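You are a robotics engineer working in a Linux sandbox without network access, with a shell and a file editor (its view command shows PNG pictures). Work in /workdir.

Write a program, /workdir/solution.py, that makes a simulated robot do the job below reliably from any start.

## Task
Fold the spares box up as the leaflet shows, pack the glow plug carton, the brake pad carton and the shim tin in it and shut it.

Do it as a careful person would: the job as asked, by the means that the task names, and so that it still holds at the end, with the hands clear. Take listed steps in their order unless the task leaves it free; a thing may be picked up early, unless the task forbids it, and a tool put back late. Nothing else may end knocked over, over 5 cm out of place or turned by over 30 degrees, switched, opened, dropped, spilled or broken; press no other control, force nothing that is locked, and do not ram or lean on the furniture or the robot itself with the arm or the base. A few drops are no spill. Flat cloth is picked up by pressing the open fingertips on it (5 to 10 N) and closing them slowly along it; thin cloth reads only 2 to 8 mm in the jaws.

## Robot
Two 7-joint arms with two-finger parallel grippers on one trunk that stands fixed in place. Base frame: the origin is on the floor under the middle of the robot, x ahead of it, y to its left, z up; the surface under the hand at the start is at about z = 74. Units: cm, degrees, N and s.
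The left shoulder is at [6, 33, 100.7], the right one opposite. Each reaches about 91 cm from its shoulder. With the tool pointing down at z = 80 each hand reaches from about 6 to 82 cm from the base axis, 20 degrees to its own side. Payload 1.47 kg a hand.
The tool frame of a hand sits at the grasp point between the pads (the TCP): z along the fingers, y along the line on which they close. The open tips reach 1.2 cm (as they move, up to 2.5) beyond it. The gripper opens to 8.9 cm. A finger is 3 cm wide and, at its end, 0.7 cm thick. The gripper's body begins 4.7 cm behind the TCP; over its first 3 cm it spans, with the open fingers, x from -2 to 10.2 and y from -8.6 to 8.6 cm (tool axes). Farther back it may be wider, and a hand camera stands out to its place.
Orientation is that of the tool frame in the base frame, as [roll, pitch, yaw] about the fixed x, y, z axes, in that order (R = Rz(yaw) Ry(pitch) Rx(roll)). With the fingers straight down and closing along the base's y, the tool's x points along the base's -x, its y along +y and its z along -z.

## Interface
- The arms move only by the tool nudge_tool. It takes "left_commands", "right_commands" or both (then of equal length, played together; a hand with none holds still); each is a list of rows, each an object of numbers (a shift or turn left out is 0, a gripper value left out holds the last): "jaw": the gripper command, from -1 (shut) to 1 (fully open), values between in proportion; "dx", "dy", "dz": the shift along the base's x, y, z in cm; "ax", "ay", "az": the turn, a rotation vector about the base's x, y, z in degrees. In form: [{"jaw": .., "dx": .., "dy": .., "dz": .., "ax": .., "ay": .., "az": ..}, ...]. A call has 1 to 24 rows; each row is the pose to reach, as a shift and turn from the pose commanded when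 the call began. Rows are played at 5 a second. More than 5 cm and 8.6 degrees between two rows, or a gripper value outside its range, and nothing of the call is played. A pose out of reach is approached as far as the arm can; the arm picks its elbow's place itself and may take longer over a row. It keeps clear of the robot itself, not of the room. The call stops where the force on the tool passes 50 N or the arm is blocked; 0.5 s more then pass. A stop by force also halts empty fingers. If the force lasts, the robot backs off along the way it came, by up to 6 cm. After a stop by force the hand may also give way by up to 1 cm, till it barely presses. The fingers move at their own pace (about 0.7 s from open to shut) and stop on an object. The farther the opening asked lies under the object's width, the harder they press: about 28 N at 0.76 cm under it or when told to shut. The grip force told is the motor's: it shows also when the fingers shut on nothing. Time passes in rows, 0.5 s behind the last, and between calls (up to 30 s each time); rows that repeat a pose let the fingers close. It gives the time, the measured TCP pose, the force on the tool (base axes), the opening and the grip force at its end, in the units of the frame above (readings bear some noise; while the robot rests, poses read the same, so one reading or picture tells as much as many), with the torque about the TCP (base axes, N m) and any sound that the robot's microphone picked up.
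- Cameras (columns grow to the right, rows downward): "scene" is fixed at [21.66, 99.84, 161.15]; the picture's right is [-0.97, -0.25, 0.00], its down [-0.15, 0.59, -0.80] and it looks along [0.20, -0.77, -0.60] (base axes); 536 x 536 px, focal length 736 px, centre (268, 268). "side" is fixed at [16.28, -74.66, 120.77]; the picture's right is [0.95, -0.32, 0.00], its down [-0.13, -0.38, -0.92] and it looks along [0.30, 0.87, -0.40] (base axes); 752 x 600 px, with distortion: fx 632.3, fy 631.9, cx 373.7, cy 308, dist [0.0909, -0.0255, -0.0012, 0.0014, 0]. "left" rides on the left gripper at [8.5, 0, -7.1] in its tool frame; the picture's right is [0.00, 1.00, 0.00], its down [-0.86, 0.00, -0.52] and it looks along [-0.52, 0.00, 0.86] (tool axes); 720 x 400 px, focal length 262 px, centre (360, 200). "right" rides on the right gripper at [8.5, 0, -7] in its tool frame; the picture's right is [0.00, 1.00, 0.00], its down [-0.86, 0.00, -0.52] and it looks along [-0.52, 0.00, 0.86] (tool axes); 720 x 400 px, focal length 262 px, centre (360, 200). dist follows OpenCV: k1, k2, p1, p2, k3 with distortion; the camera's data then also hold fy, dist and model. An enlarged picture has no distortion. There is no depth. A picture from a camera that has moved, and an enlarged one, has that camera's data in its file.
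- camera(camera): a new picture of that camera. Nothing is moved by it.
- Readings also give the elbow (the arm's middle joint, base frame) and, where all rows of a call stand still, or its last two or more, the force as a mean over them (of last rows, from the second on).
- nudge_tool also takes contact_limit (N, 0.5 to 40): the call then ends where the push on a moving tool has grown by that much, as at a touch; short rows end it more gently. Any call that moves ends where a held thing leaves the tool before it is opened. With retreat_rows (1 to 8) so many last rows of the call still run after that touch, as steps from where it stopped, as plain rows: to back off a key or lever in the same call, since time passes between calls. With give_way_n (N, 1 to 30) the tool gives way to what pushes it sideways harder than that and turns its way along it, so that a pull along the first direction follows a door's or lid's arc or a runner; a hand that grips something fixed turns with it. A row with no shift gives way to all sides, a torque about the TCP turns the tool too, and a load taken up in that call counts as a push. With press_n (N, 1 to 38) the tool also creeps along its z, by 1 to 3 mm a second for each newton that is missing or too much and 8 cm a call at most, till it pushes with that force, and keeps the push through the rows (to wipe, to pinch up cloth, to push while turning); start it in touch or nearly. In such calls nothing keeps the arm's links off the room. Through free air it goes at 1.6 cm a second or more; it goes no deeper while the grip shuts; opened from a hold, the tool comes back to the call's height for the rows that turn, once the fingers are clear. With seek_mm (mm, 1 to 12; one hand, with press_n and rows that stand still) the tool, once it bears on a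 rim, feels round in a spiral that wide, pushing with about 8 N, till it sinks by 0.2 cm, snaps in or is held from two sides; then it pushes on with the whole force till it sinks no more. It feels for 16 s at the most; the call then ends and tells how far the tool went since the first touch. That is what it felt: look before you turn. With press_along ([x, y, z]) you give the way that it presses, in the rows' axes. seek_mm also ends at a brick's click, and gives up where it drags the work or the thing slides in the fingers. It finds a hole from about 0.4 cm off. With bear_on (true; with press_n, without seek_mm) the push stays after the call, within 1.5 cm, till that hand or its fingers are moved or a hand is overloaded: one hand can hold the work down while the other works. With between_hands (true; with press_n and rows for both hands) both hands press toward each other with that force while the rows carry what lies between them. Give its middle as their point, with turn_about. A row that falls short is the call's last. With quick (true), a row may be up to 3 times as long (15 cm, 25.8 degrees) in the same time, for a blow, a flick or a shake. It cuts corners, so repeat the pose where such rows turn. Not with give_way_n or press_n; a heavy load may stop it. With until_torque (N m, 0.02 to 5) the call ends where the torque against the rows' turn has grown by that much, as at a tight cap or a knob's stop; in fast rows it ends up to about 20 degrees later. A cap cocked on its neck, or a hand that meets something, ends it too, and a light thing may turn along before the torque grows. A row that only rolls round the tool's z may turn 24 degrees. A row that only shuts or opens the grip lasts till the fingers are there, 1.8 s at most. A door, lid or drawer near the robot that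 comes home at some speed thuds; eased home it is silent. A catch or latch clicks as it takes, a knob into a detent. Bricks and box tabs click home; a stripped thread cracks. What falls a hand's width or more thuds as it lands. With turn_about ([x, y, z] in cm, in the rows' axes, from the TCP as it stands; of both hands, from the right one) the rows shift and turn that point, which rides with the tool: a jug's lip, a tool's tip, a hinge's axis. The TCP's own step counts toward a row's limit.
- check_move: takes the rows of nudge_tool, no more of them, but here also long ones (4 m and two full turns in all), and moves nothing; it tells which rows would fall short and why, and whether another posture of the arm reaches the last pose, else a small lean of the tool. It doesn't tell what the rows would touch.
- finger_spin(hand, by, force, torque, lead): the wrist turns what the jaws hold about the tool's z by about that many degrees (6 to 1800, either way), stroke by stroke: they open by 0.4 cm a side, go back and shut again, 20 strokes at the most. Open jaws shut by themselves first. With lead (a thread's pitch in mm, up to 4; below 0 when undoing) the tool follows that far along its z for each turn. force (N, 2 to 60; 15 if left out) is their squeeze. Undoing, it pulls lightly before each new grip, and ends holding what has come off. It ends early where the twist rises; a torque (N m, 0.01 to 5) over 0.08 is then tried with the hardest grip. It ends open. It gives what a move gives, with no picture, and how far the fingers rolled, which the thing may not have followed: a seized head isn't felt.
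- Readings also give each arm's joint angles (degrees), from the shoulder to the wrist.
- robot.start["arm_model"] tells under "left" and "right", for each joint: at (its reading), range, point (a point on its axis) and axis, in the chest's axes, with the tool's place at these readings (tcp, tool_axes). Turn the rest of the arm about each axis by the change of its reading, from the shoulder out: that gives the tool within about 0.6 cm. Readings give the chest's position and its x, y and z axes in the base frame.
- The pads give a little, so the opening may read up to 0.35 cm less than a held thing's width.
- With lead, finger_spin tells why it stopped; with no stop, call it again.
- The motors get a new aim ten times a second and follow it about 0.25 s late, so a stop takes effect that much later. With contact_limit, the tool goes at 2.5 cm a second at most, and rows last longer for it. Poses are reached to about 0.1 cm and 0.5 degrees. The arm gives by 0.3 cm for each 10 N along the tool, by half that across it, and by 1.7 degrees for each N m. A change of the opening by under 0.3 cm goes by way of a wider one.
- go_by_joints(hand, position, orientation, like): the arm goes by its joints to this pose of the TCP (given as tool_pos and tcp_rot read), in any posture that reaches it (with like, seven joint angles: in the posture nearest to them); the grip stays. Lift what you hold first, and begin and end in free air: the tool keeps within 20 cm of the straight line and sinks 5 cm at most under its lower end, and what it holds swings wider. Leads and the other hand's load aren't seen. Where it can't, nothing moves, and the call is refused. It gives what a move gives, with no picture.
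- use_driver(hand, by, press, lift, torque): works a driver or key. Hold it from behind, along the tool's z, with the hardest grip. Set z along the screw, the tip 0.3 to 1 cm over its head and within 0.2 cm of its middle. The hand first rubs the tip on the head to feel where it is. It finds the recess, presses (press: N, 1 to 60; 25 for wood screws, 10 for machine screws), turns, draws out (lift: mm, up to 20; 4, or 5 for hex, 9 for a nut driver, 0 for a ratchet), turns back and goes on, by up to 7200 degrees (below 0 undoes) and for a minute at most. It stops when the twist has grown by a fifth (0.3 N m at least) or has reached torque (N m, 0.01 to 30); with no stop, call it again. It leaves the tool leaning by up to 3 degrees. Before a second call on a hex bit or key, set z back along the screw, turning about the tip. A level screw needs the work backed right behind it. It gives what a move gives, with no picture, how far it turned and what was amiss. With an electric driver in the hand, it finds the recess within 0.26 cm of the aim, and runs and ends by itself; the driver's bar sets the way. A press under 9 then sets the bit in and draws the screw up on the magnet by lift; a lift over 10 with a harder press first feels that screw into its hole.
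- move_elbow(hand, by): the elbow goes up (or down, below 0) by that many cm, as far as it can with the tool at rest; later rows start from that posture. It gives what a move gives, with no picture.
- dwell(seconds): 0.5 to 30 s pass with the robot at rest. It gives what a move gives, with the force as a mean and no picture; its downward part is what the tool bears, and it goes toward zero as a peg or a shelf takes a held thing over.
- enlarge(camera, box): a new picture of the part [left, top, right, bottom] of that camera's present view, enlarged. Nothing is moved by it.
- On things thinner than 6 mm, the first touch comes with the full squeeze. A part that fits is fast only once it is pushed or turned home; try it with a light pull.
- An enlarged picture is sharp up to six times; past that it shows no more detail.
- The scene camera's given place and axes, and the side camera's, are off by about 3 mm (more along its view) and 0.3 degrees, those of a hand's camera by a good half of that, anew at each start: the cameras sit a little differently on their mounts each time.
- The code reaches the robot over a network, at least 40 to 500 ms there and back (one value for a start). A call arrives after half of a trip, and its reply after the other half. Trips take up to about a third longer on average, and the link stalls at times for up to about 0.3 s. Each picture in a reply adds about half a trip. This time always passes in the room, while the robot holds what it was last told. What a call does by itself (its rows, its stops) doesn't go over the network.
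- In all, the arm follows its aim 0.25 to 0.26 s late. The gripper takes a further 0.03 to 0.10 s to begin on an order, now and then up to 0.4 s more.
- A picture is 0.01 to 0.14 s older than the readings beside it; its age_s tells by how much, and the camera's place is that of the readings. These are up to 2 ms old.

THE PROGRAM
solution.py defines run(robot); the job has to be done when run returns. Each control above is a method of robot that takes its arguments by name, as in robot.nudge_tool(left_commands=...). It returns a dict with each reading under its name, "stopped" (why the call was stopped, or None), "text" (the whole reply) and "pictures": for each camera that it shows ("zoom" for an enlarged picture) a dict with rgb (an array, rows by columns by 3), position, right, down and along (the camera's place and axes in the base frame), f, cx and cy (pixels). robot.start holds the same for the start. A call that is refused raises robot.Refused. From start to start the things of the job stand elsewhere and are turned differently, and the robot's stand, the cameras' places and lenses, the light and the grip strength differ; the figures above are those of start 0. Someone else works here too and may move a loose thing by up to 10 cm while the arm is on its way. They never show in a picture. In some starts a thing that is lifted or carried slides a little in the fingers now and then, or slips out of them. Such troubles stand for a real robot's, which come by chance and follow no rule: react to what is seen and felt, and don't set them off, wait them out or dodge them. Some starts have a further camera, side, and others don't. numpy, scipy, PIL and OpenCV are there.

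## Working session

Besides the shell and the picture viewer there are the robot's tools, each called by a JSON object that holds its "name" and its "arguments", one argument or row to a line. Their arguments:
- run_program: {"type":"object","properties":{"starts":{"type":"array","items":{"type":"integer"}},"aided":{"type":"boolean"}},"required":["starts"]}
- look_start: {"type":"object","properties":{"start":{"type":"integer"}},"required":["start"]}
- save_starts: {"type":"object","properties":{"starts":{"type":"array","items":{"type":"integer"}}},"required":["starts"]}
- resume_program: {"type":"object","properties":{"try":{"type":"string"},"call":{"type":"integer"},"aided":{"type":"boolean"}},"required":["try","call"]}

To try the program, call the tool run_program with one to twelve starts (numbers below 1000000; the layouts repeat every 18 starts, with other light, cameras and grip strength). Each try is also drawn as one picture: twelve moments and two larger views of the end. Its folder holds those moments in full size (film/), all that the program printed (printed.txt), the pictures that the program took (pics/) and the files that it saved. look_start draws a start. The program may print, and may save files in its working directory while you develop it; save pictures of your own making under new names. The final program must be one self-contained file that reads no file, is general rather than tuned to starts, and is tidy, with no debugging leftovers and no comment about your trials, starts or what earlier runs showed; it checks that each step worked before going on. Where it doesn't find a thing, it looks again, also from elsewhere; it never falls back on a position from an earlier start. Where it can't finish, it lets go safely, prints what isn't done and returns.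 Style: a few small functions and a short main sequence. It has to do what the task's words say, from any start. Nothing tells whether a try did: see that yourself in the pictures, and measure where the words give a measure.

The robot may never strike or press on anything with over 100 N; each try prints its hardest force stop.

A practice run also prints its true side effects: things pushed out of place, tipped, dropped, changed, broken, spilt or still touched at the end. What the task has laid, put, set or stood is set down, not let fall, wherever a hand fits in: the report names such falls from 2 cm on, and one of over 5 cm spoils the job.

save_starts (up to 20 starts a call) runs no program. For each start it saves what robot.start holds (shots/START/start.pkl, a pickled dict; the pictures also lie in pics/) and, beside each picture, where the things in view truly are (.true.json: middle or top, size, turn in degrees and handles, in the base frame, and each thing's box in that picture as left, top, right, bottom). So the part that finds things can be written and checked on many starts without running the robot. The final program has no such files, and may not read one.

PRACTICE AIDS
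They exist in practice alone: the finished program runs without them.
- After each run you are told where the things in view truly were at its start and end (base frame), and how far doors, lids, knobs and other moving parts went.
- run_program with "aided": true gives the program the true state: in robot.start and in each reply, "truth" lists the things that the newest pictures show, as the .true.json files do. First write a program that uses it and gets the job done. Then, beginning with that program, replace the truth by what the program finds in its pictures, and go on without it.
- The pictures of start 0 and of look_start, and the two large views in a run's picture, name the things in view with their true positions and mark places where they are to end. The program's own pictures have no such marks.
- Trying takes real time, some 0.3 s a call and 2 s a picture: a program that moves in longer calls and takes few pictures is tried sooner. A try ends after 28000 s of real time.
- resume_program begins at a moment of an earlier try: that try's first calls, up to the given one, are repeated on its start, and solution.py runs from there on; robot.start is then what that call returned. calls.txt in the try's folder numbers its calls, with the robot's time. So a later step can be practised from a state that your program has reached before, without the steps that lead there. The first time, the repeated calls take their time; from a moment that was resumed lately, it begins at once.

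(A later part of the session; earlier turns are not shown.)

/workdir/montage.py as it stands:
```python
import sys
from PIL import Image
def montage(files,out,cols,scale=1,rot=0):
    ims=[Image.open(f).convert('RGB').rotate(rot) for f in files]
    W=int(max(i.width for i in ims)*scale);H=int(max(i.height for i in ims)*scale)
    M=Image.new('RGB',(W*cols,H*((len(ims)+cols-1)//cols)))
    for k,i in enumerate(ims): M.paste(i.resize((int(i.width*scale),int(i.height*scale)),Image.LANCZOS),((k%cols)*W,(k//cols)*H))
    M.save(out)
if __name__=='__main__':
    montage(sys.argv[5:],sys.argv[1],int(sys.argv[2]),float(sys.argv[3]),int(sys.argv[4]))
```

{"name": "run_program", "arguments": {
  "starts": [0]
}}

```text
start 0: the program ran to its end; ended at 24 s after 25 calls; force stops 0; side effects: none; picture: runs/004_start0/film.png
truly, at the start (base frame, cm): spares box middle [42.0, -3.0, 74.1], turned -86.0 degrees; glow plug carton middle [30.9, 18.3, 74.9], turned -6.0 degrees; spares box inside top [42.2, -3.0, 74.3], turned -86.0 degrees; brake pad carton middle [39.6, 17.0, 74.9], turned -138.0 degrees; shim tin middle [38.9, -19.8, 74.9], turned -121.0 degrees; spares box right side middle [42.7, -12.8, 74.1], turned to 0.0 degrees (shut 90.0, open 0.0); spares box right back ear middle [52.0, -12.1, 74.1], turned to 0.0 degrees (shut 90.0, open 0.0); spares box right front ear middle [33.2, -13.4, 74.1], turned to -0.0 degrees (shut 90.0, open 0.0); spares box back wall middle [51.3, -2.4, 74.1], turned to -0.0 degrees (shut 90.0, open 0.0); spares box front wall middle [32.7, -3.7, 74.1], turned to -0.0 degrees (shut 90.0, open 0.0); spares box wall top middle [30.3, -3.8, 74.1], turned to -0.0 degrees (shut 90.0, open 0.0); spares box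 right lid wing middle [61.0, -10.5, 74.1], turned to 0.0 degrees (shut 90.0, open 0.0); spares box inner wall middle [27.8, -4.0, 74.1], turned to 0.0 degrees (shut 90.0, open 0.0); spares box lid middle [60.1, -1.8, 74.1], turned to 0.0 degrees (shut 90.0, open 0.0); spares box left side middle [41.4, 6.8, 74.1], turned to 0.0 degrees (shut 90.0, open 0.0); spares box left back ear middle [50.6, 7.4, 74.1], turned to 0.0 degrees (shut 90.0, open 0.0)
truly, at the end (base frame, cm): spares box middle [42.0, -3.0, 74.1], turned -86.0 degrees; glow plug carton middle [30.9, 18.3, 74.9], turned -6.0 degrees; spares box inside top [42.2, -3.0, 74.3], turned -86.0 degrees; brake pad carton middle [39.6, 17.0, 74.9], turned -138.0 degrees; shim tin middle [38.9, -19.8, 74.9], turned -121.0 degrees; spares box right front ear middle [33.2, -13.4, 74.1], turned to -0.0 degrees (shut 90.0, open 0.0); spares box inner wall middle [27.8, -4.0, 74.1], turned to 0.0 degrees (shut 90.0, open 0.0); spares box wall top middle [30.3, -3.8, 74.1], turned to -0.0 degrees (shut 90.0, open 0.0); spares box front wall middle [32.7, -3.7, 74.1], turned to -0.0 degrees (shut 90.0, open 0.0); spares box right side middle [42.7, -12.8, 74.1], turned to 0.0 degrees (shut 90.0, open 0.0)
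truly, parts that move: spares box right side turns from 90 (shut) to 0 (open) degrees: 0 at the start, 0 to 0 on the way, 0 at the end; spares box right back ear turns from 90 (shut) to 0 (open) degrees: 0 at the start, 0 to 0 on the way, 0 at the end; spares box right front ear turns from 90 (shut) to 0 (open) degrees: -0 at the start, -0 to -0 on the way, -0 at the end; spares box back wall turns from 90 (shut) to 0 (open) degrees: -0 at the start, -0 to -0 on the way, -0 at the end; spares box front wall turns from 90 (shut) to 0 (open) degrees: -0 at the start, -0 to -0 on the way, -0 at the end; spares box wall top turns from 90 (shut) to 0 (open) degrees: -0 at the start, -0 to -0 on the way, -0 at the end; spares box right lid wing turns from 90 (shut) to 0 (open) degrees: 0 at the start, 0 to 0 on the way, 0 at the end; spares box inner wall turns from 90 (shut) to 0 (open) degrees: 0 at the start, 0 to 0 on the way, 0 at the end
time_s: 24.0
left_tool_pos: [39.95, 39.81, 104.87]
left_tcp_rot: [-180.0, 0.0, -180.0]
left_wrist_force: [-0.2, -0.4, -0.3]
left_torque: [-0.05, -0.05, 0.02]
left_gripper_width: 8.87
left_gripper_force: 0.1
left_joint angles: [50.1, -41.0, -44.4, 126.7, -27.4, 85.7, -164.1]
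left_elbow: [-1.55, 47.9, 125.19]
right_tool_pos: [18.86, -20.29, 109.31]
right_tcp_rot: [179.7, 12.5, 160.0]
right_wrist_force: [0.2, -0.4, -1.1]
right_torque: [0.0, -0.04, 0.02]
right_gripper_width: 0.0
right_gripper_force: 23.0
right_joint angles: [65.1, -62.0, -1.1, 141.2, -13.6, 99.1, -97.8]
right_elbow: [-4.0, -54.25, 118.94]
right joints allow a turn about the tool's z of: [280.0, -160.0]
chest position: [0.0, -0.01, 100.69]
chest axes: [[1.0, 0.0, 0.0], [0.0, 1.0, -0.0001], [0.0, 0.0001, 1.0]]
```

```bash
cd /workdir; ls runs/004_start0/pics/*.png; python3 montage.py tmp/a.png 2 1 180 $(ls runs/004_start0/pics/*zoom.png | head -4 | sort -r); python3 montage.py tmp/b.png 2 1 0 $(ls runs/004_start0/pics/*zoom.png | tail -4)
```

```text
runs/004_start0/pics/000_left.png
runs/004_start0/pics/000_right.png
runs/004_start0/pics/000_scene.png
runs/004_start0/pics/000_side.png
runs/004_start0/pics/003_right.png
runs/004_start0/pics/004_zoom.png
runs/004_start0/pics/005_zoom.png
runs/004_start0/pics/006_zoom.png
runs/004_start0/pics/007_zoom.png
runs/004_start0/pics/010_right.png
runs/004_start0/pics/011_zoom.png
runs/004_start0/pics/013_right.png
runs/004_start0/pics/015_right.png
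runs/004_start0/pics/019_side.png
runs/004_start0/pics/020_zoom.png
runs/004_start0/pics/023_zoom.png
runs/004_start0/pics/026_zoom.png
runs/004_start0/pics/029_zoom.png
```

View /workdir/tmp/a.png

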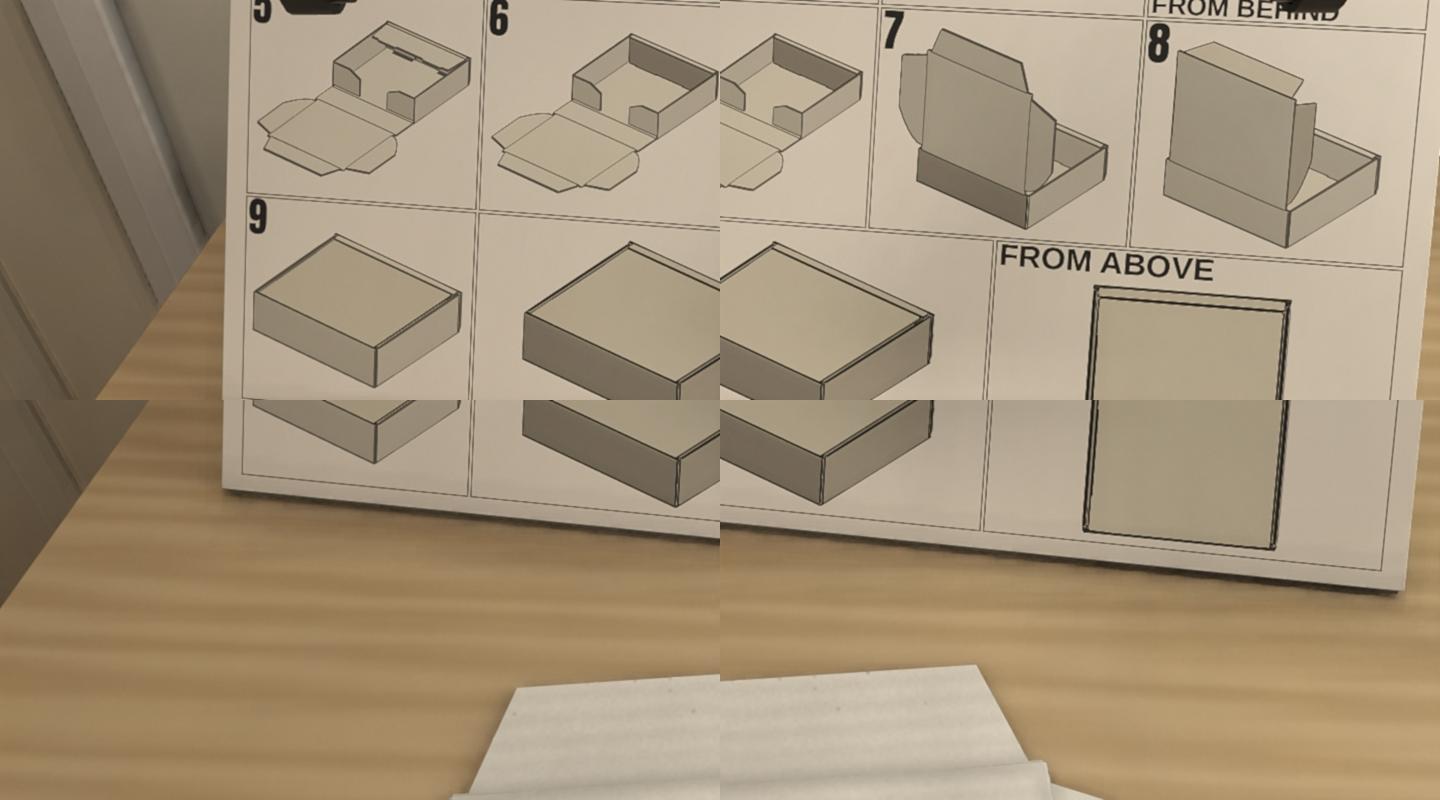

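View /workdir/tmp/b.png

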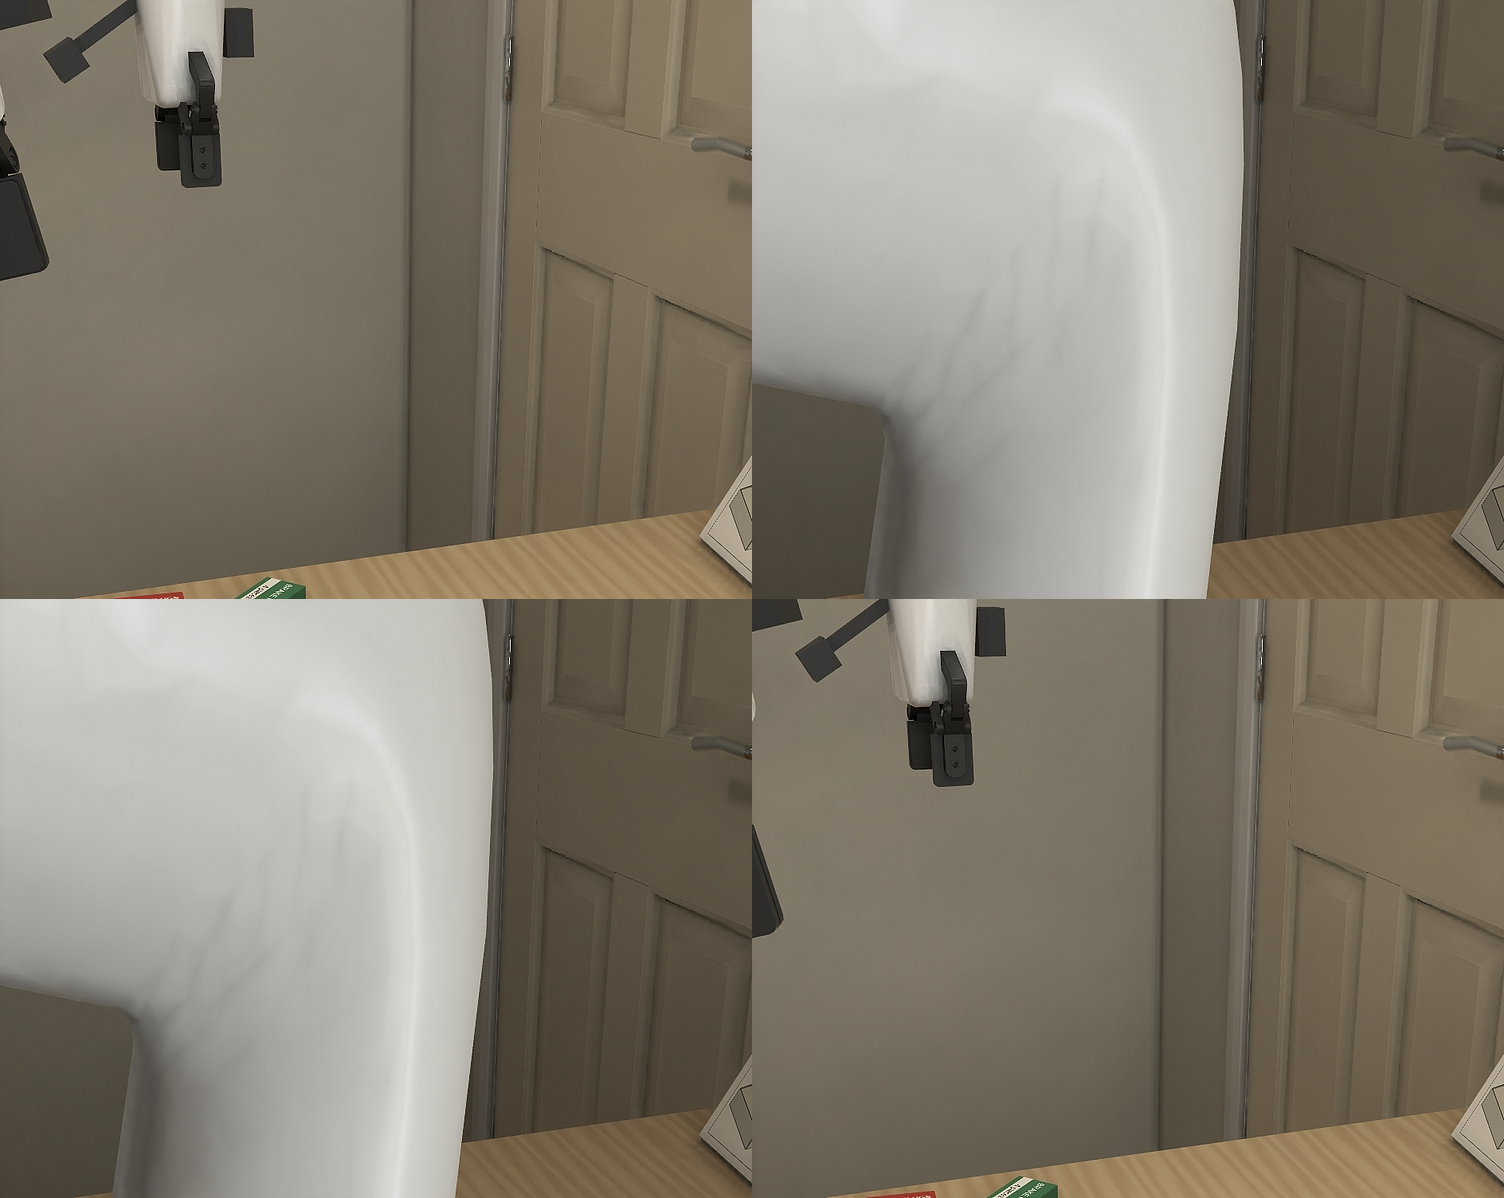

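```bash
cd /workdir; cat > ortho.py <<'E'
import json, numpy as np, cv2
def load(f):
    c=json.load(open(f[:-4]+'.json')); c={k:(np.array(v) if isinstance(v,list) else v) for k,v in c.items()}
    c['rgb']=cv2.imread(f)[:,:,::-1].copy(); return c
def proj(c,P):
    d=P-c['position']; z=d@c['along']; x=d@c['right']/z; y=d@c['down']/z
    if 'dist' in c:
        k1,k2,p1,p2,k3=c['dist']; r=x*x+y*y; g=1+k1*r+k2*r*r+k3*r**3
        x,y=x*g+2*p1*x*y+p2*(r+2*x*x), y*g+p1*(r+2*y*y)+2*p2*x*y
    return c['cx']+c['f']*x, c['cy']+c.get('fy',c['f'])*y
def ortho(c,org,ang,z,ur,vr,s):
    a=np.radians(ang); eu=np.array([np.cos(a),np.sin(a),0]); ev=np.array([-np.sin(a),np.cos(a),0])
    U,V=np.meshgrid(np.arange(ur[0],ur[1],1/s),np.arange(vr[1],vr[0],-1/s))
    P=np.array([org[0],org[1],z])+U[...,None]*eu+V[...,None]*ev
    x,y=proj(c,P)
    return cv2.remap(c['rgb'],(x-0.5).astype('f4'),(y-0.5).astype('f4'),cv2.INTER_CUBIC)
def grid(im,ur,vr,s):
    im=im.copy(); o=im.copy()
    for u in range(int(np.ceil(ur[0])),int(ur[1])+1):
        x=int((u-ur[0])*s); cv2.line(o,(x,0),(x,im.shape[0]),(255,0,0) if u%5==0 else (0,0,255),1); cv2.putText(im,str(u),(x+2,12),0,0.4,(0,0,0))
    for v in range(int(np.ceil(vr[0])),int(vr[1])+1):
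        y=int((vr[1]-v)*s); cv2.line(o,(0,y),(im.shape[1],y),(255,0,0) if v%5==0 else (0,0,255),1); cv2.putText(im,str(v),(2,y-2),0,0.4,(0,0,0))
    return cv2.addWeighted(im,0.75,o,0.25,0)
E
python3 - <<'E'
from ortho import *
a=load('runs/003_start0/pics/016_right.png'); 
im=ortho(a,(42,-3),4,74.3,(-19,-3),(-13,13),50)
cv2.imwrite('tmp/a.png',grid(im,(-19,-3),(-13,13),50)[:,:,::-1])
a=load('runs/004_start0/pics/013_right.png'); print(a['position'],a['along'])
im=ortho(a,(42,-3),4,74.3,(4,31),(-13,13),50)
cv2.imwrite('tmp/b.png',grid(im,(4,31),(-13,13),50)[:,:,::-1])
E
```

```text
[ 51.92  -3.16 110.7 ] [ 0.2197  0.005  -0.9755]
```

View /workdir/tmp/a.png

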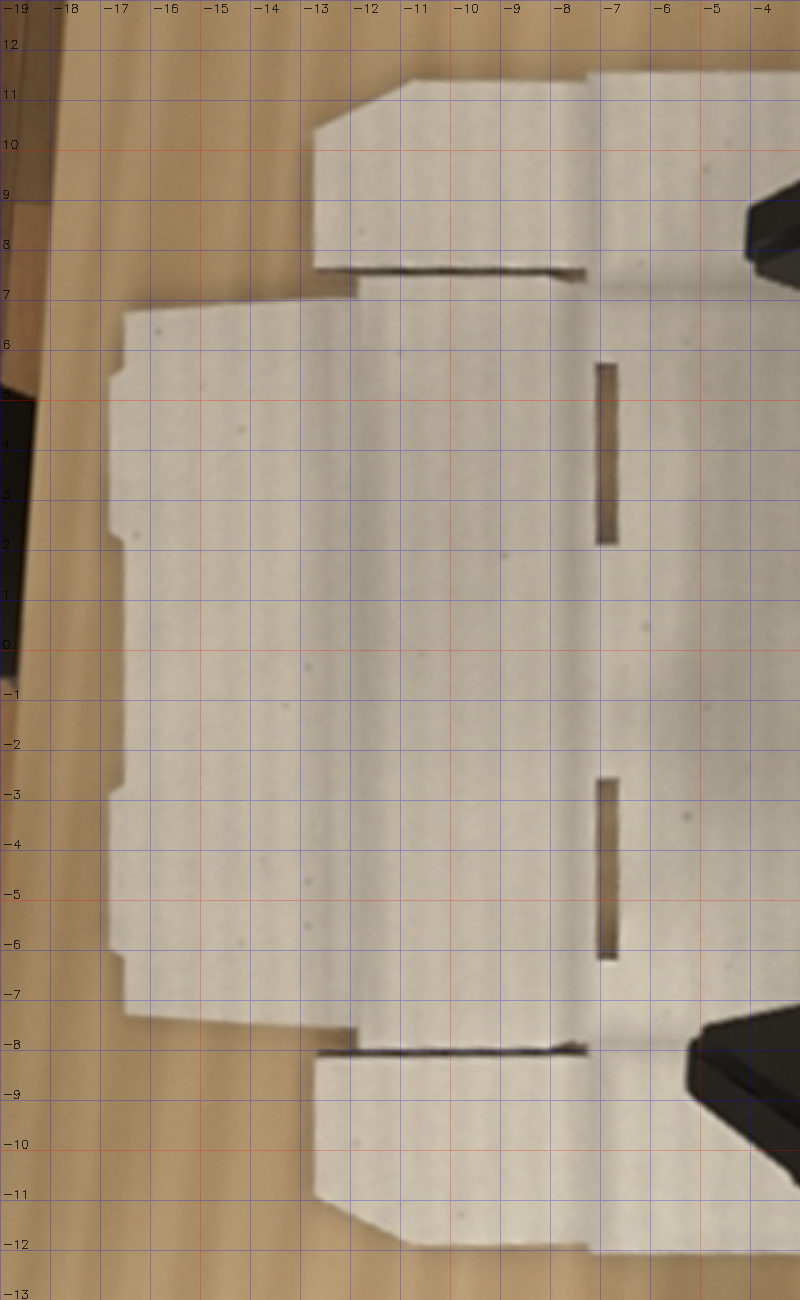

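View /workdir/tmp/b.png

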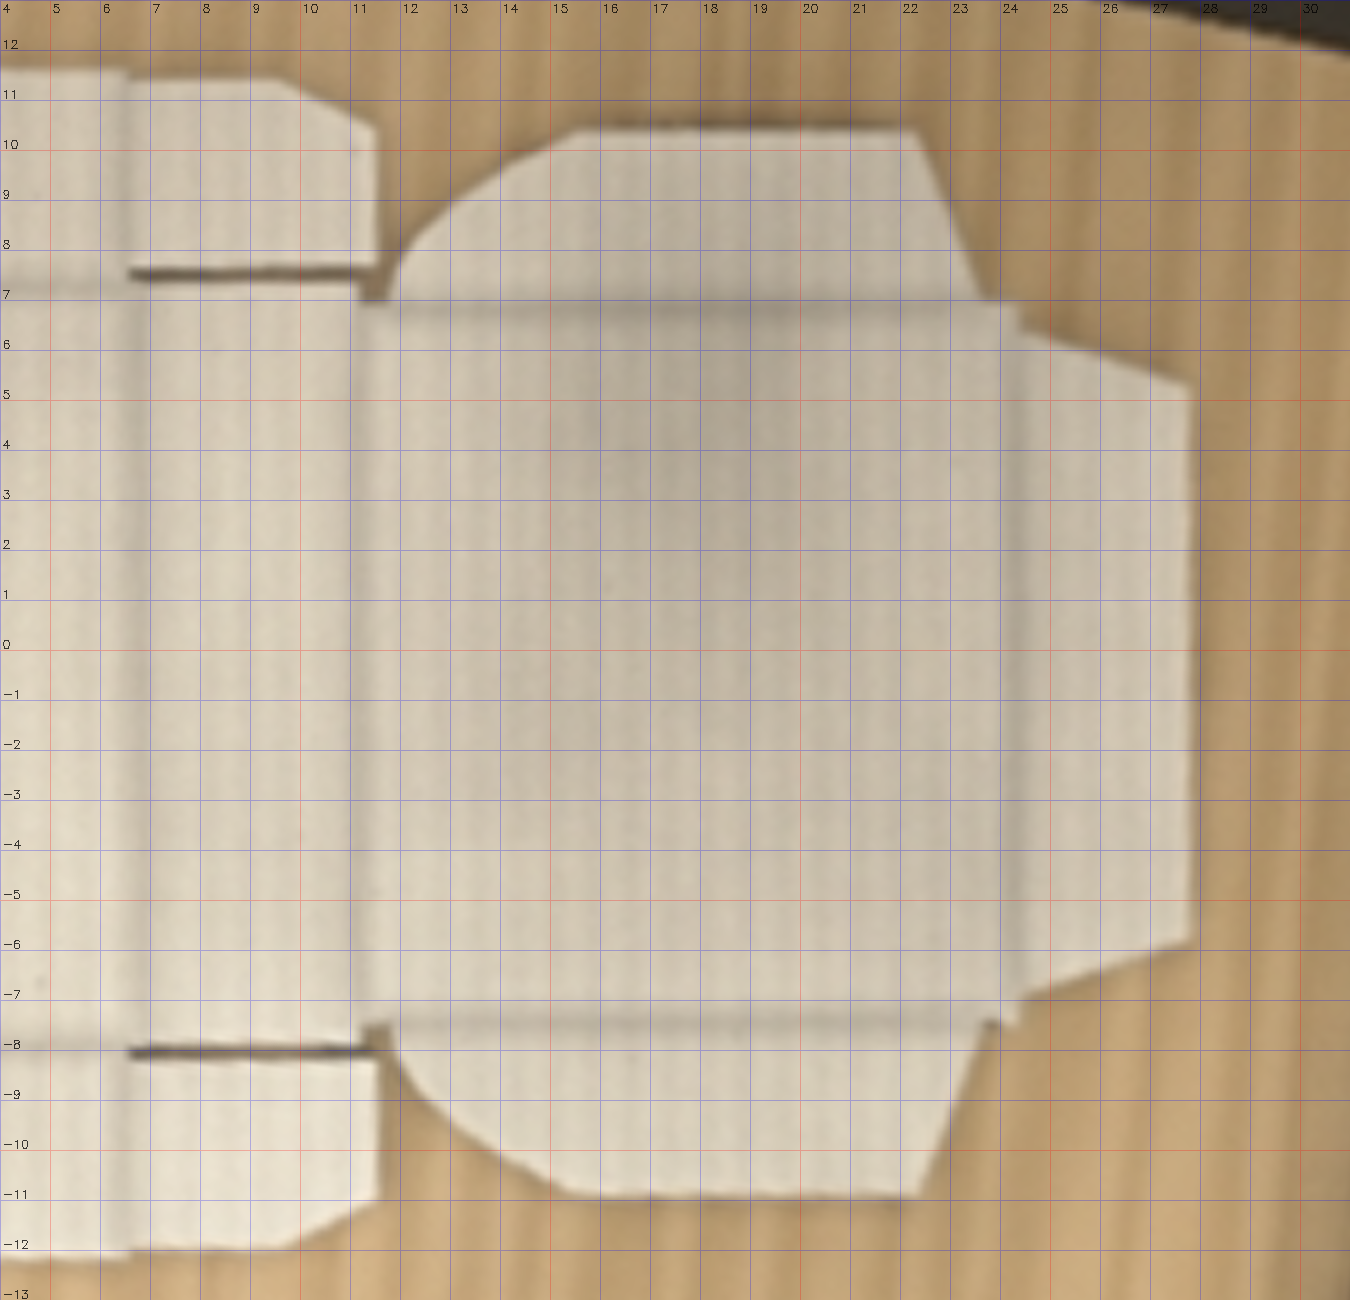

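```bash
cd /workdir; pip list 2>/dev/null | head -30
cat > lib_dev.py <<'E'
import numpy as np
from scipy.spatial.transform import Rotation as Ro
np.set_printoptions(precision=2,suppress=True,linewidth=200)
def rot(r): return Ro.from_euler('xyz',r,degrees=True)
DOWN=rot([180,0,180])
def Rz(a): return Ro.from_euler('z',a,degrees=True)
def Ry(a): return Ro.from_euler('y',a,degrees=True)
def Rx(a): return Ro.from_euler('x',a,degrees=True)
HANDS=('left','right')
SHORT={'left side':'LS','right side':'RS','left front ear':'LF','right front ear':'RF','left back ear':'LB','right back ear':'RB','front wall':'FW','wall top':'WT','inner wall':'IW','back wall':'BW','lid':'LID','left lid wing':'LW','right lid wing':'RW','lid flap':'FL'}
class Arms:
    def __init__(s,robot):
        s.robot=robot; s.r=robot.start; s.cmd={}; s.T={}
        for h in HANDS: s.sync(h)
        s.note(s.r)
    def note(s,r):
        if 'time_s' in r and 'left_tool_pos' in r: s.r=r
        s.fresh=[]
        for t in r.get('truth',[]): s.T[t['name']]=t; s.fresh.append(t['name'])
        return r
    def meas(s,h): return np.array(s.r[h+'_tool_pos']),rot(s.r[h+'_tcp_rot'])
    def sync(s,h): s.cmd[h]=s.meas(h)
    def force(s,h): return np.array(s.r[h+'_wrist_force'])
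    def angles(s):
        return ' '.join(f"{v}={s.T['spares box '+k]['now']:.0f}" for k,v in SHORT.items() if 'spares box '+k in s.fresh and abs(s.T['spares box '+k]['now'])>0.4)
    def boxstr(s):
        b=s.T['spares box']; return f"box {b['centre']} {b['yaw']} t{b['tilt']}"
    def play(s,ways,step=4.0,astep=8.0,**kw):
        """ways: hand -> list of (p,R,jaw)"""
        hs=list(ways); prev={h:s.cmd[h] for h in hs}; rows={h:[] for h in hs}
        for k in range(len(ways[hs[0]])):
            n=1
            for h in hs:
                p,R,j=ways[h][k]
                n=max(n,int(np.ceil(np.linalg.norm(p-prev[h][0])/step-1e-6)),int(np.ceil(np.degrees((R*prev[h][1].inv()).magnitude())/astep-1e-6)))
            for h in hs:
                p,R,j=ways[h][k]; p0,R0=prev[h]; a=(R*R0.inv()).as_rotvec()
                rows[h]+=[(p0+(p-p0)*i/n,Ro.from_rotvec(a*i/n)*R0,j) for i in range(1,n+1)]
                prev[h]=(p,R)
        for k in range(0,len(rows[hs[0]]),24):
            args={}
            for h in hs:
                p0,R0=s.cmd[h]; L=[]
                for p,R,j in rows[h][k:k+24]:
                    row=dict(zip(['dx','dy','dz','ax','ay','az'],map(float,[*(p-p0),*(R*R0.inv()).as_rotvec(degrees=True)])))
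                    if j is not None: row['jaw']=float(j)
                    L.append(row)
                args[h+'_commands']=L
            s.note(s.robot.nudge_tool(**args,**kw))
            bad=False
            for h in hs:
                s.cmd[h]=rows[h][k:k+24][-1][:2]
                p,R=s.meas(h)
                if s.r['stopped'] or 'press_n' in kw or np.linalg.norm(p-s.cmd[h][0])>0.8 or np.degrees((R*s.cmd[h][1].inv()).magnitude())>3:
                    if not ('press_n' in kw or 'contact_limit' in kw): print('SHORT',h,s.cmd[h][0],p,s.r['stopped'],[l for l in s.r['text'].split('\n') if 'short' in l or 'clear' in l or 'reach' in l]); bad=True
                    s.sync(h)
            if s.r['stopped'] or bad: break
        return s.r
    def go(s,h,p,R=None,jaw=None,**kw):
        return s.play({h:[(np.array(p,float),s.cmd[h][1] if R is None else R,jaw)]},**kw)
    def jaw(s,h,j): return s.play({h:[(*s.cmd[h],j)]})
    def cam(s,c): return s.note(s.robot.camera(camera=c))
    def zoom(s,c,P,size):
        pic=s.last.get(c) if hasattr(s,'last') else None
        if pic is None or c in HANDS: pic=s.robot.start['pictures'].get(c) if c not in HANDS else None
        if pic is None: pic=s.robot.camera(camera=c)['pictures'][c]
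        d=np.array(P)-pic['position']; z=d@pic['along']; x=pic['cx']+pic['f']*(d@pic['right'])/z; y=pic['cy']+pic['f']*(d@pic['down'])/z
        H,W=pic['rgb'].shape[:2]; w=min(size*pic['f']/z/2,W/2); h=w*H/W
        x=np.clip(x,w,W-w); y=np.clip(y,h,H-h)
        return s.note(s.robot.enlarge(camera=c,box=[int(x-w),int(y-h),int(x+w),int(y+h)]))
    def dwell(s,t): return s.note(s.robot.dwell(seconds=t))
E
cat lib_dev.py > solution.py; cat >> solution.py <<'E'
def run(robot):
    A=Arms(robot)
    A.go('left',[40,40,105])
    P=[33,-28,79]
    A.go('right',P,Rz(-20)*DOWN)
    for j in (1,0,-1):
        A.jaw('right',j)
        A.go('right',[33,-28,77.2])
        r=A.go('right',[33,-28,74.5],contact_limit=2,step=0.15)
        print(j,r['stopped'],r['right_tool_pos'],r['right_wrist_force'],r['right_gripper_width'])
        if j==1: print(r['text'])
        r=A.dwell(1); print('   ',r['right_tool_pos'],r['right_wrist_force'])
        A.go('right',P)
    A.zoom('side',[33,-28,85],26)
    A.go('right',P,Rz(70)*DOWN)
    A.zoom('side',[33,-28,85],26)
    A.jaw('right',1)
    A.zoom('side',[33,-28,85],26)
    A.jaw('right',-1)
    A.zoom('side',[33,-28,79],10)
E
```

```text
(no output)
```

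{"name": "run_program", "arguments": {
  "starts": [0],
  "aided": true
}}

```text
start 0: the program ran to its end; ended at 30 s after 24 calls; force stops 0; side effects: none; picture: runs/005_start0/film.png
truly, at the start (base frame, cm): spares box middle [42.0, -3.0, 74.1], turned -86.0 degrees; glow plug carton middle [30.9, 18.3, 74.9], turned -6.0 degrees; spares box inside top [42.2, -3.0, 74.3], turned -86.0 degrees; brake pad carton middle [39.6, 17.0, 74.9], turned -138.0 degrees; shim tin middle [38.9, -19.8, 74.9], turned -121.0 degrees; spares box right side middle [42.7, -12.8, 74.1], turned to 0.0 degrees (shut 90.0, open 0.0); spares box right back ear middle [52.0, -12.1, 74.1], turned to 0.0 degrees (shut 90.0, open 0.0); spares box right front ear middle [33.2, -13.4, 74.1], turned to -0.0 degrees (shut 90.0, open 0.0); spares box back wall middle [51.3, -2.4, 74.1], turned to -0.0 degrees (shut 90.0, open 0.0); spares box front wall middle [32.7, -3.7, 74.1], turned to -0.0 degrees (shut 90.0, open 0.0); spares box wall top middle [30.3, -3.8, 74.1], turned to -0.0 degrees (shut 90.0, open 0.0); spares box right lid wing middle [61.0, -10.5, 74.1], turned to 0.0 degrees (shut 90.0, open 0.0); spares box inner wall middle [27.8, -4.0, 74.1], turned to 0.0 degrees (shut 90.0, open 0.0); spares box lid middle [60.1, -1.8, 74.1], turned to 0.0 degrees (shut 90.0, open 0.0); spares box left side middle [41.4, 6.8, 74.1], turned to 0.0 degrees (shut 90.0, open 0.0); spares box left back ear middle [50.6, 7.4, 74.1], turned to 0.0 degrees (shut 90.0, open 0.0)
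truly, at the end (base frame, cm): spares box middle [42.0, -3.0, 74.1], turned -86.0 degrees; glow plug carton middle [30.9, 18.3, 74.9], turned -6.0 degrees; spares box inside top [42.2, -3.0, 74.3], turned -86.0 degrees; brake pad carton middle [39.6, 17.0, 74.9], turned -138.0 degrees; shim tin middle [38.9, -19.8, 74.9], turned -121.0 degrees; spares box right front ear middle [33.2, -13.4, 74.1], turned to -0.0 degrees (shut 90.0, open 0.0); spares box right side middle [42.7, -12.8, 74.1], turned to 0.0 degrees (shut 90.0, open 0.0); spares box wall top middle [30.3, -3.8, 74.1], turned to -0.0 degrees (shut 90.0, open 0.0); spares box front wall middle [32.7, -3.7, 74.1], turned to -0.0 degrees (shut 90.0, open 0.0); spares box inner wall middle [27.8, -4.0, 74.1], turned to 0.0 degrees (shut 90.0, open 0.0); spares box right back ear middle [52.0, -12.1, 74.1], turned to 0.0 degrees (shut 90.0, open 0.0); sealed bearing middle [56.5, -42.0, 74.4], turned -90.0 degrees; sealed bearing middle [56.5, -48.0, 74.4], turned -90.0 degrees; spares box back wall middle [51.3, -2.4, 74.1], turned to -0.0 degrees (shut 90.0, open 0.0); sealed bearing middle [62.5, -42.0, 74.4], turned -90.0 degrees; spares box right lid wing middle [61.0, -10.5, 74.1], turned to 0.0 degrees (shut 90.0, open 0.0)
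truly, parts that move: spares box right side turns from 90 (shut) to 0 (open) degrees: 0 at the start, 0 to 0 on the way, 0 at the end; spares box right back ear turns from 90 (shut) to 0 (open) degrees: 0 at the start, 0 to 0 on the way, 0 at the end; spares box right front ear turns from 90 (shut) to 0 (open) degrees: -0 at the start, -0 to -0 on the way, -0 at the end; spares box back wall turns from 90 (shut) to 0 (open) degrees: -0 at the start, -0 to -0 on the way, -0 at the end; spares box front wall turns from 90 (shut) to 0 (open) degrees: -0 at the start, -0 to -0 on the way, -0 at the end; spares box wall top turns from 90 (shut) to 0 (open) degrees: -0 at the start, -0 to -0 on the way, -0 at the end; spares box right lid wing turns from 90 (shut) to 0 (open) degrees: 0 at the start, 0 to 0 on the way, 0 at the end; spares box inner wall turns from 90 (shut) to 0 (open) degrees: 0 at the start, 0 to 0 on the way, 0 at the end
1 stopped in row 14 (right hand): the force on the tool changed by as much as was asked; the commanded pose now lies on the row's line, as far along as the tool got [32.9, -28.05, 75.24] [-0.6, -0.7, -0.6] 8.9
time_s: 8.4
left_tool_pos: [39.98, 39.79, 104.82]
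left_tcp_rot: [-180.0, 0.0, -180.0]
left_wrist_force: [0.4, 0.0, -0.5]
left_torque: [0.01, -0.02, 0.01]
left_gripper_width: 8.87
left_gripper_force: 0.2
left_joint angles: [50.2, -41.0, -44.5, 126.7, -27.5, 85.6, -164.1]
left_elbow: [-1.57, 47.87, 125.22]
right_tool_pos: [32.9, -28.05, 75.24]
right_tcp_rot: [180.0, -0.2, 160.0]
right_wrist_force: [-0.6, -0.7, -0.6]
right_torque: [0.01, 0.0, 0.02]
right_gripper_width: 8.9
right_gripper_force: 0.1
right_joint angles: [69.2, -11.3, -67.4, 167.1, -31.4, 20.2, -128.1]
right_elbow: [9.23, -38.17, 129.85]
right joints allow a turn about the tool's z of: [320.0, -70.0]
chest position: [0.0, -0.01, 100.69]
chest axes: [[1.0, 0.0, 0.0], [0.0, 1.0, 0.0], [0.0, 0.0, 1.0]]
stopped in row 14 (right hand): the force on the tool changed by as much as was asked; the commanded pose now lies on the row's line, as far along as the tool got
    [32.91, -28.04, 75.25] [-1.1, 0.0, -0.3]
0 stopped in row 8 (right hand): the force on the tool changed by as much as was asked; the commanded pose now lies on the row's line, as far along as the tool got [33.04, -27.99, 76.36] [0.4, 0.8, 0.9] 4.44
    [33.05, -28.0, 76.36] [-0.5, 0.1, 0.5]
-1 stopped in row 7 (right hand): the force on the tool changed by as much as was asked; the commanded pose now lies on the row's line, as far along as the tool got [33.09, -27.96, 76.44] [0.0, -1.0, 1.4] 0.0
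    [33.09, -27.96, 76.44] [-0.2, -0.4, -0.7]
SHORT right [ 33. -28.  79.] [ 32.97 -27.95  78.87] None ['right hand out of reach, approached as far as the arm can: row 12 (row 12: joint 7 at its end (1 is at the shoulder); short by 0.1 cm and 9.0 degrees)']
```

```bash
cd /workdir; head -30 runs/005_start0/printed.txt | cut -c1-100 | head -3; python3 montage.py tmp/b.png 2 1 0 $(ls runs/005_start0/pics/*zoom.png | tail -4); pip list 2>/dev/null; python3 -c "
import importlib
for m in ['matplotlib','mujoco','numba','sklearn','skimage','torch','shapely']:
    try: importlib.import_module(m); print(m,'ok')
    except Exception as e: print(m,'no')"
```

```text
1 stopped in row 14 (right hand): the force on the tool changed by as much as was asked; the command
time_s: 8.4
left_tool_pos: [39.98, 39.79, 104.82]
matplotlib no
mujoco ok
numba no
sklearn no
skimage no
torch no
shapely no
```

View /workdir/tmp/b.png

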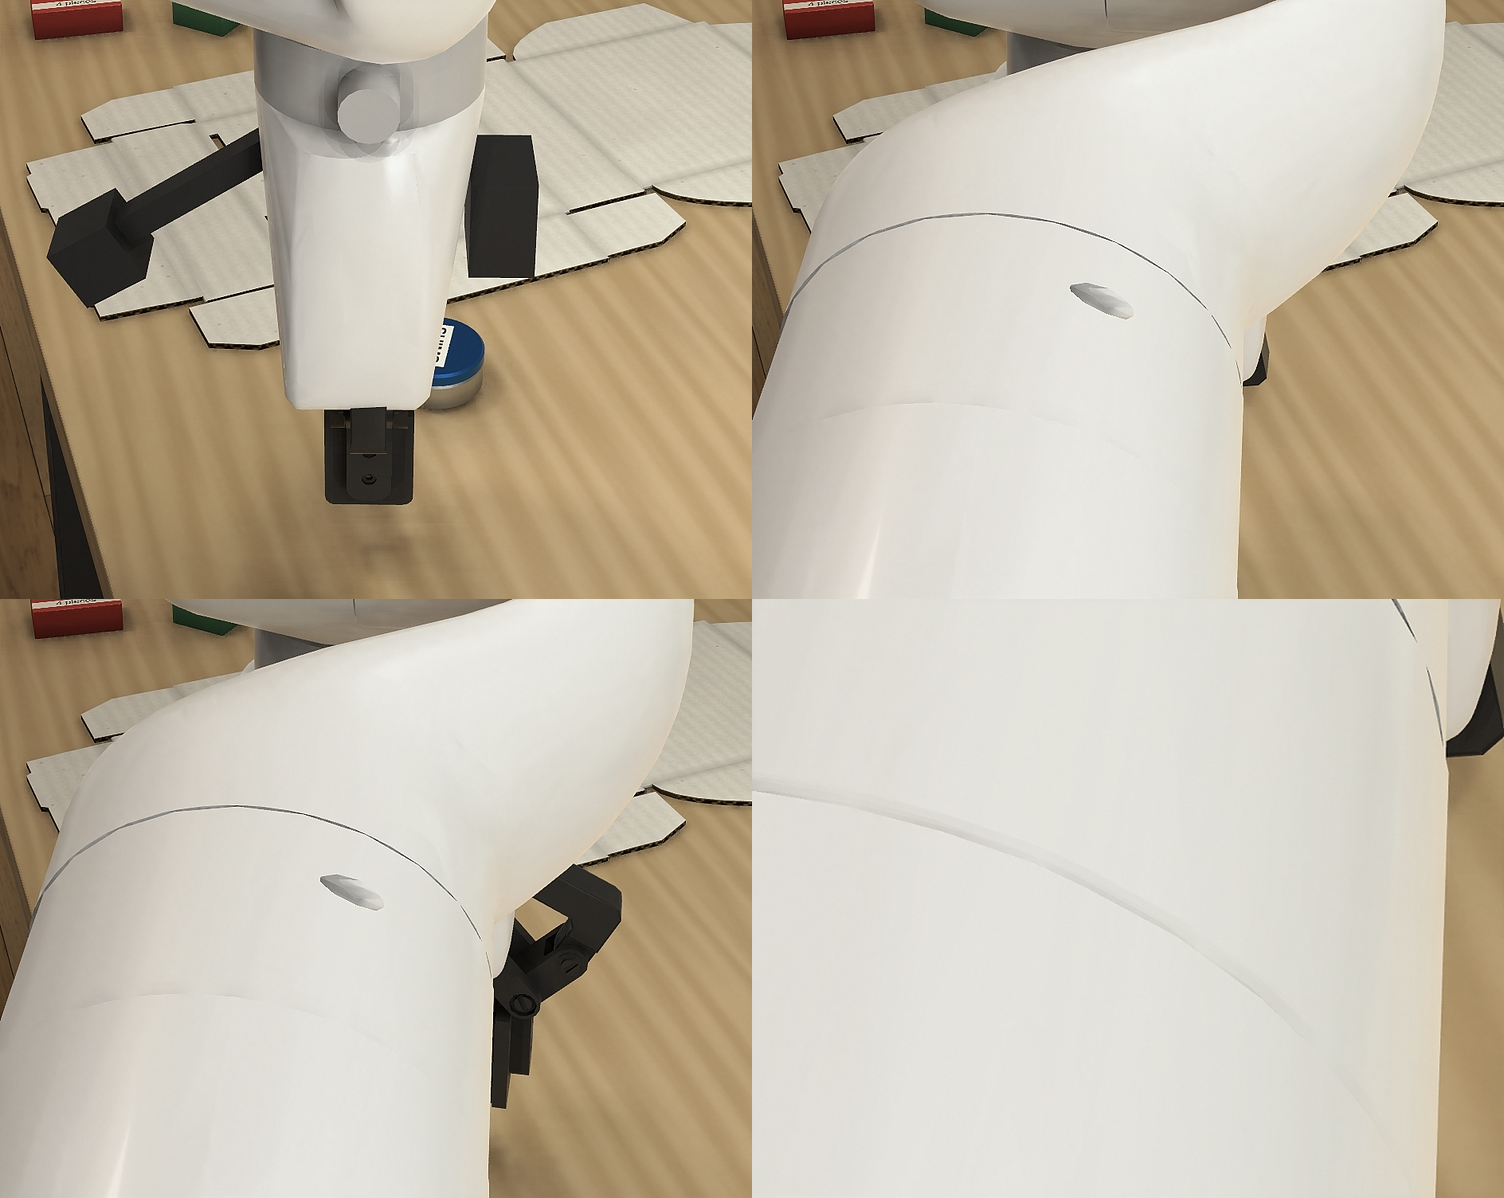

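```bash
cd /workdir
cat >> lib_dev.py <<'E'
TIP=2.44
class Box:
    def __init__(s,A):
        b=A.T['spares box']; s.o=np.array([*b['centre'][:2],74.0]); s.R=Rz(b['yaw']+90)
        for n in ('spares box lid','spares box front wall','spares box back wall'):
            pass
    def P(s,u,v,w): return s.o+s.R.apply([u,v,w])
    def D(s,u,v,w): return s.R.apply([u,v,w])
    def loc(s,p): return s.R.inv().apply(np.array(p)-s.o)
    def tip(s,uvw,R,jaw=None,off=(0,0,TIP)):
        Rw=s.R*R*DOWN
        return (s.P(*uvw)-Rw.apply(off),Rw,jaw)
def tipof(A,B,h):
    p,R=A.meas(h); return B.loc(p+R.apply([0,0,TIP]))
def log(A,B,h,tag=''):
    print(tag,'tip',tipof(A,B,h),'F',B.R.inv().apply(A.force(h)),A.angles(),A.boxstr(),(A.r['stopped'] or '')[:40], *[l for l in A.r['text'].split('\n') if 'sound' in l or 'click' in l or 'heard' in l])
E
cat lib_dev.py > solution.py; cat >> solution.py <<'E'
def run(robot):
    A=Arms(robot); B=Box(A)
    RL=Rx(-30)
    A.play({'left':[B.tip((0,4,12),RL,-1)],'right':[B.tip((3,-13.3,10),Rz(0),-1)]})
    A.play({'left':[B.tip((0,4,1.2),RL,-1)],'right':[B.tip((3,-13.3,1),Rz(0),-1)]})
    A.play({'left':[B.tip((0,4,0),RL)]},contact_limit=3,step=0.2); log(A,B,'left')
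    A.play({'left':[(*A.cmd['left'],None)]*5},press_n=12,press_along=[0,0,-1],bear_on=True); log(A,B,'left'); print(A.r['text'][-600:])
    A.play({'right':[B.tip((3,-13.3,-0.5),Rz(0))]},contact_limit=2,step=0.15); log(A,B,'right')
    z=tipof(A,B,'right')[2]+0.05
    A.play({'right':[B.tip((3,-13.3,z),Rz(0))]}); log(A,B,'right')
    A.play({'right':[B.tip((3,-11.5,z),Rz(0))]},contact_limit=3,step=0.1); log(A,B,'right')
    A.zoom('side',B.P(3,-12,1),14)
    for i in range(8):
        p,R=A.cmd['right']
        A.play({'right':[(p+[0,0,0.3*k/4],R,None) for k in range(1,5)]},press_n=5,press_along=list(B.D(0,1,0))); log(A,B,'right')
    A.zoom('side',B.P(3,-12,1),14)
    A.cam('scene')
E
```

```text
(no output)
```

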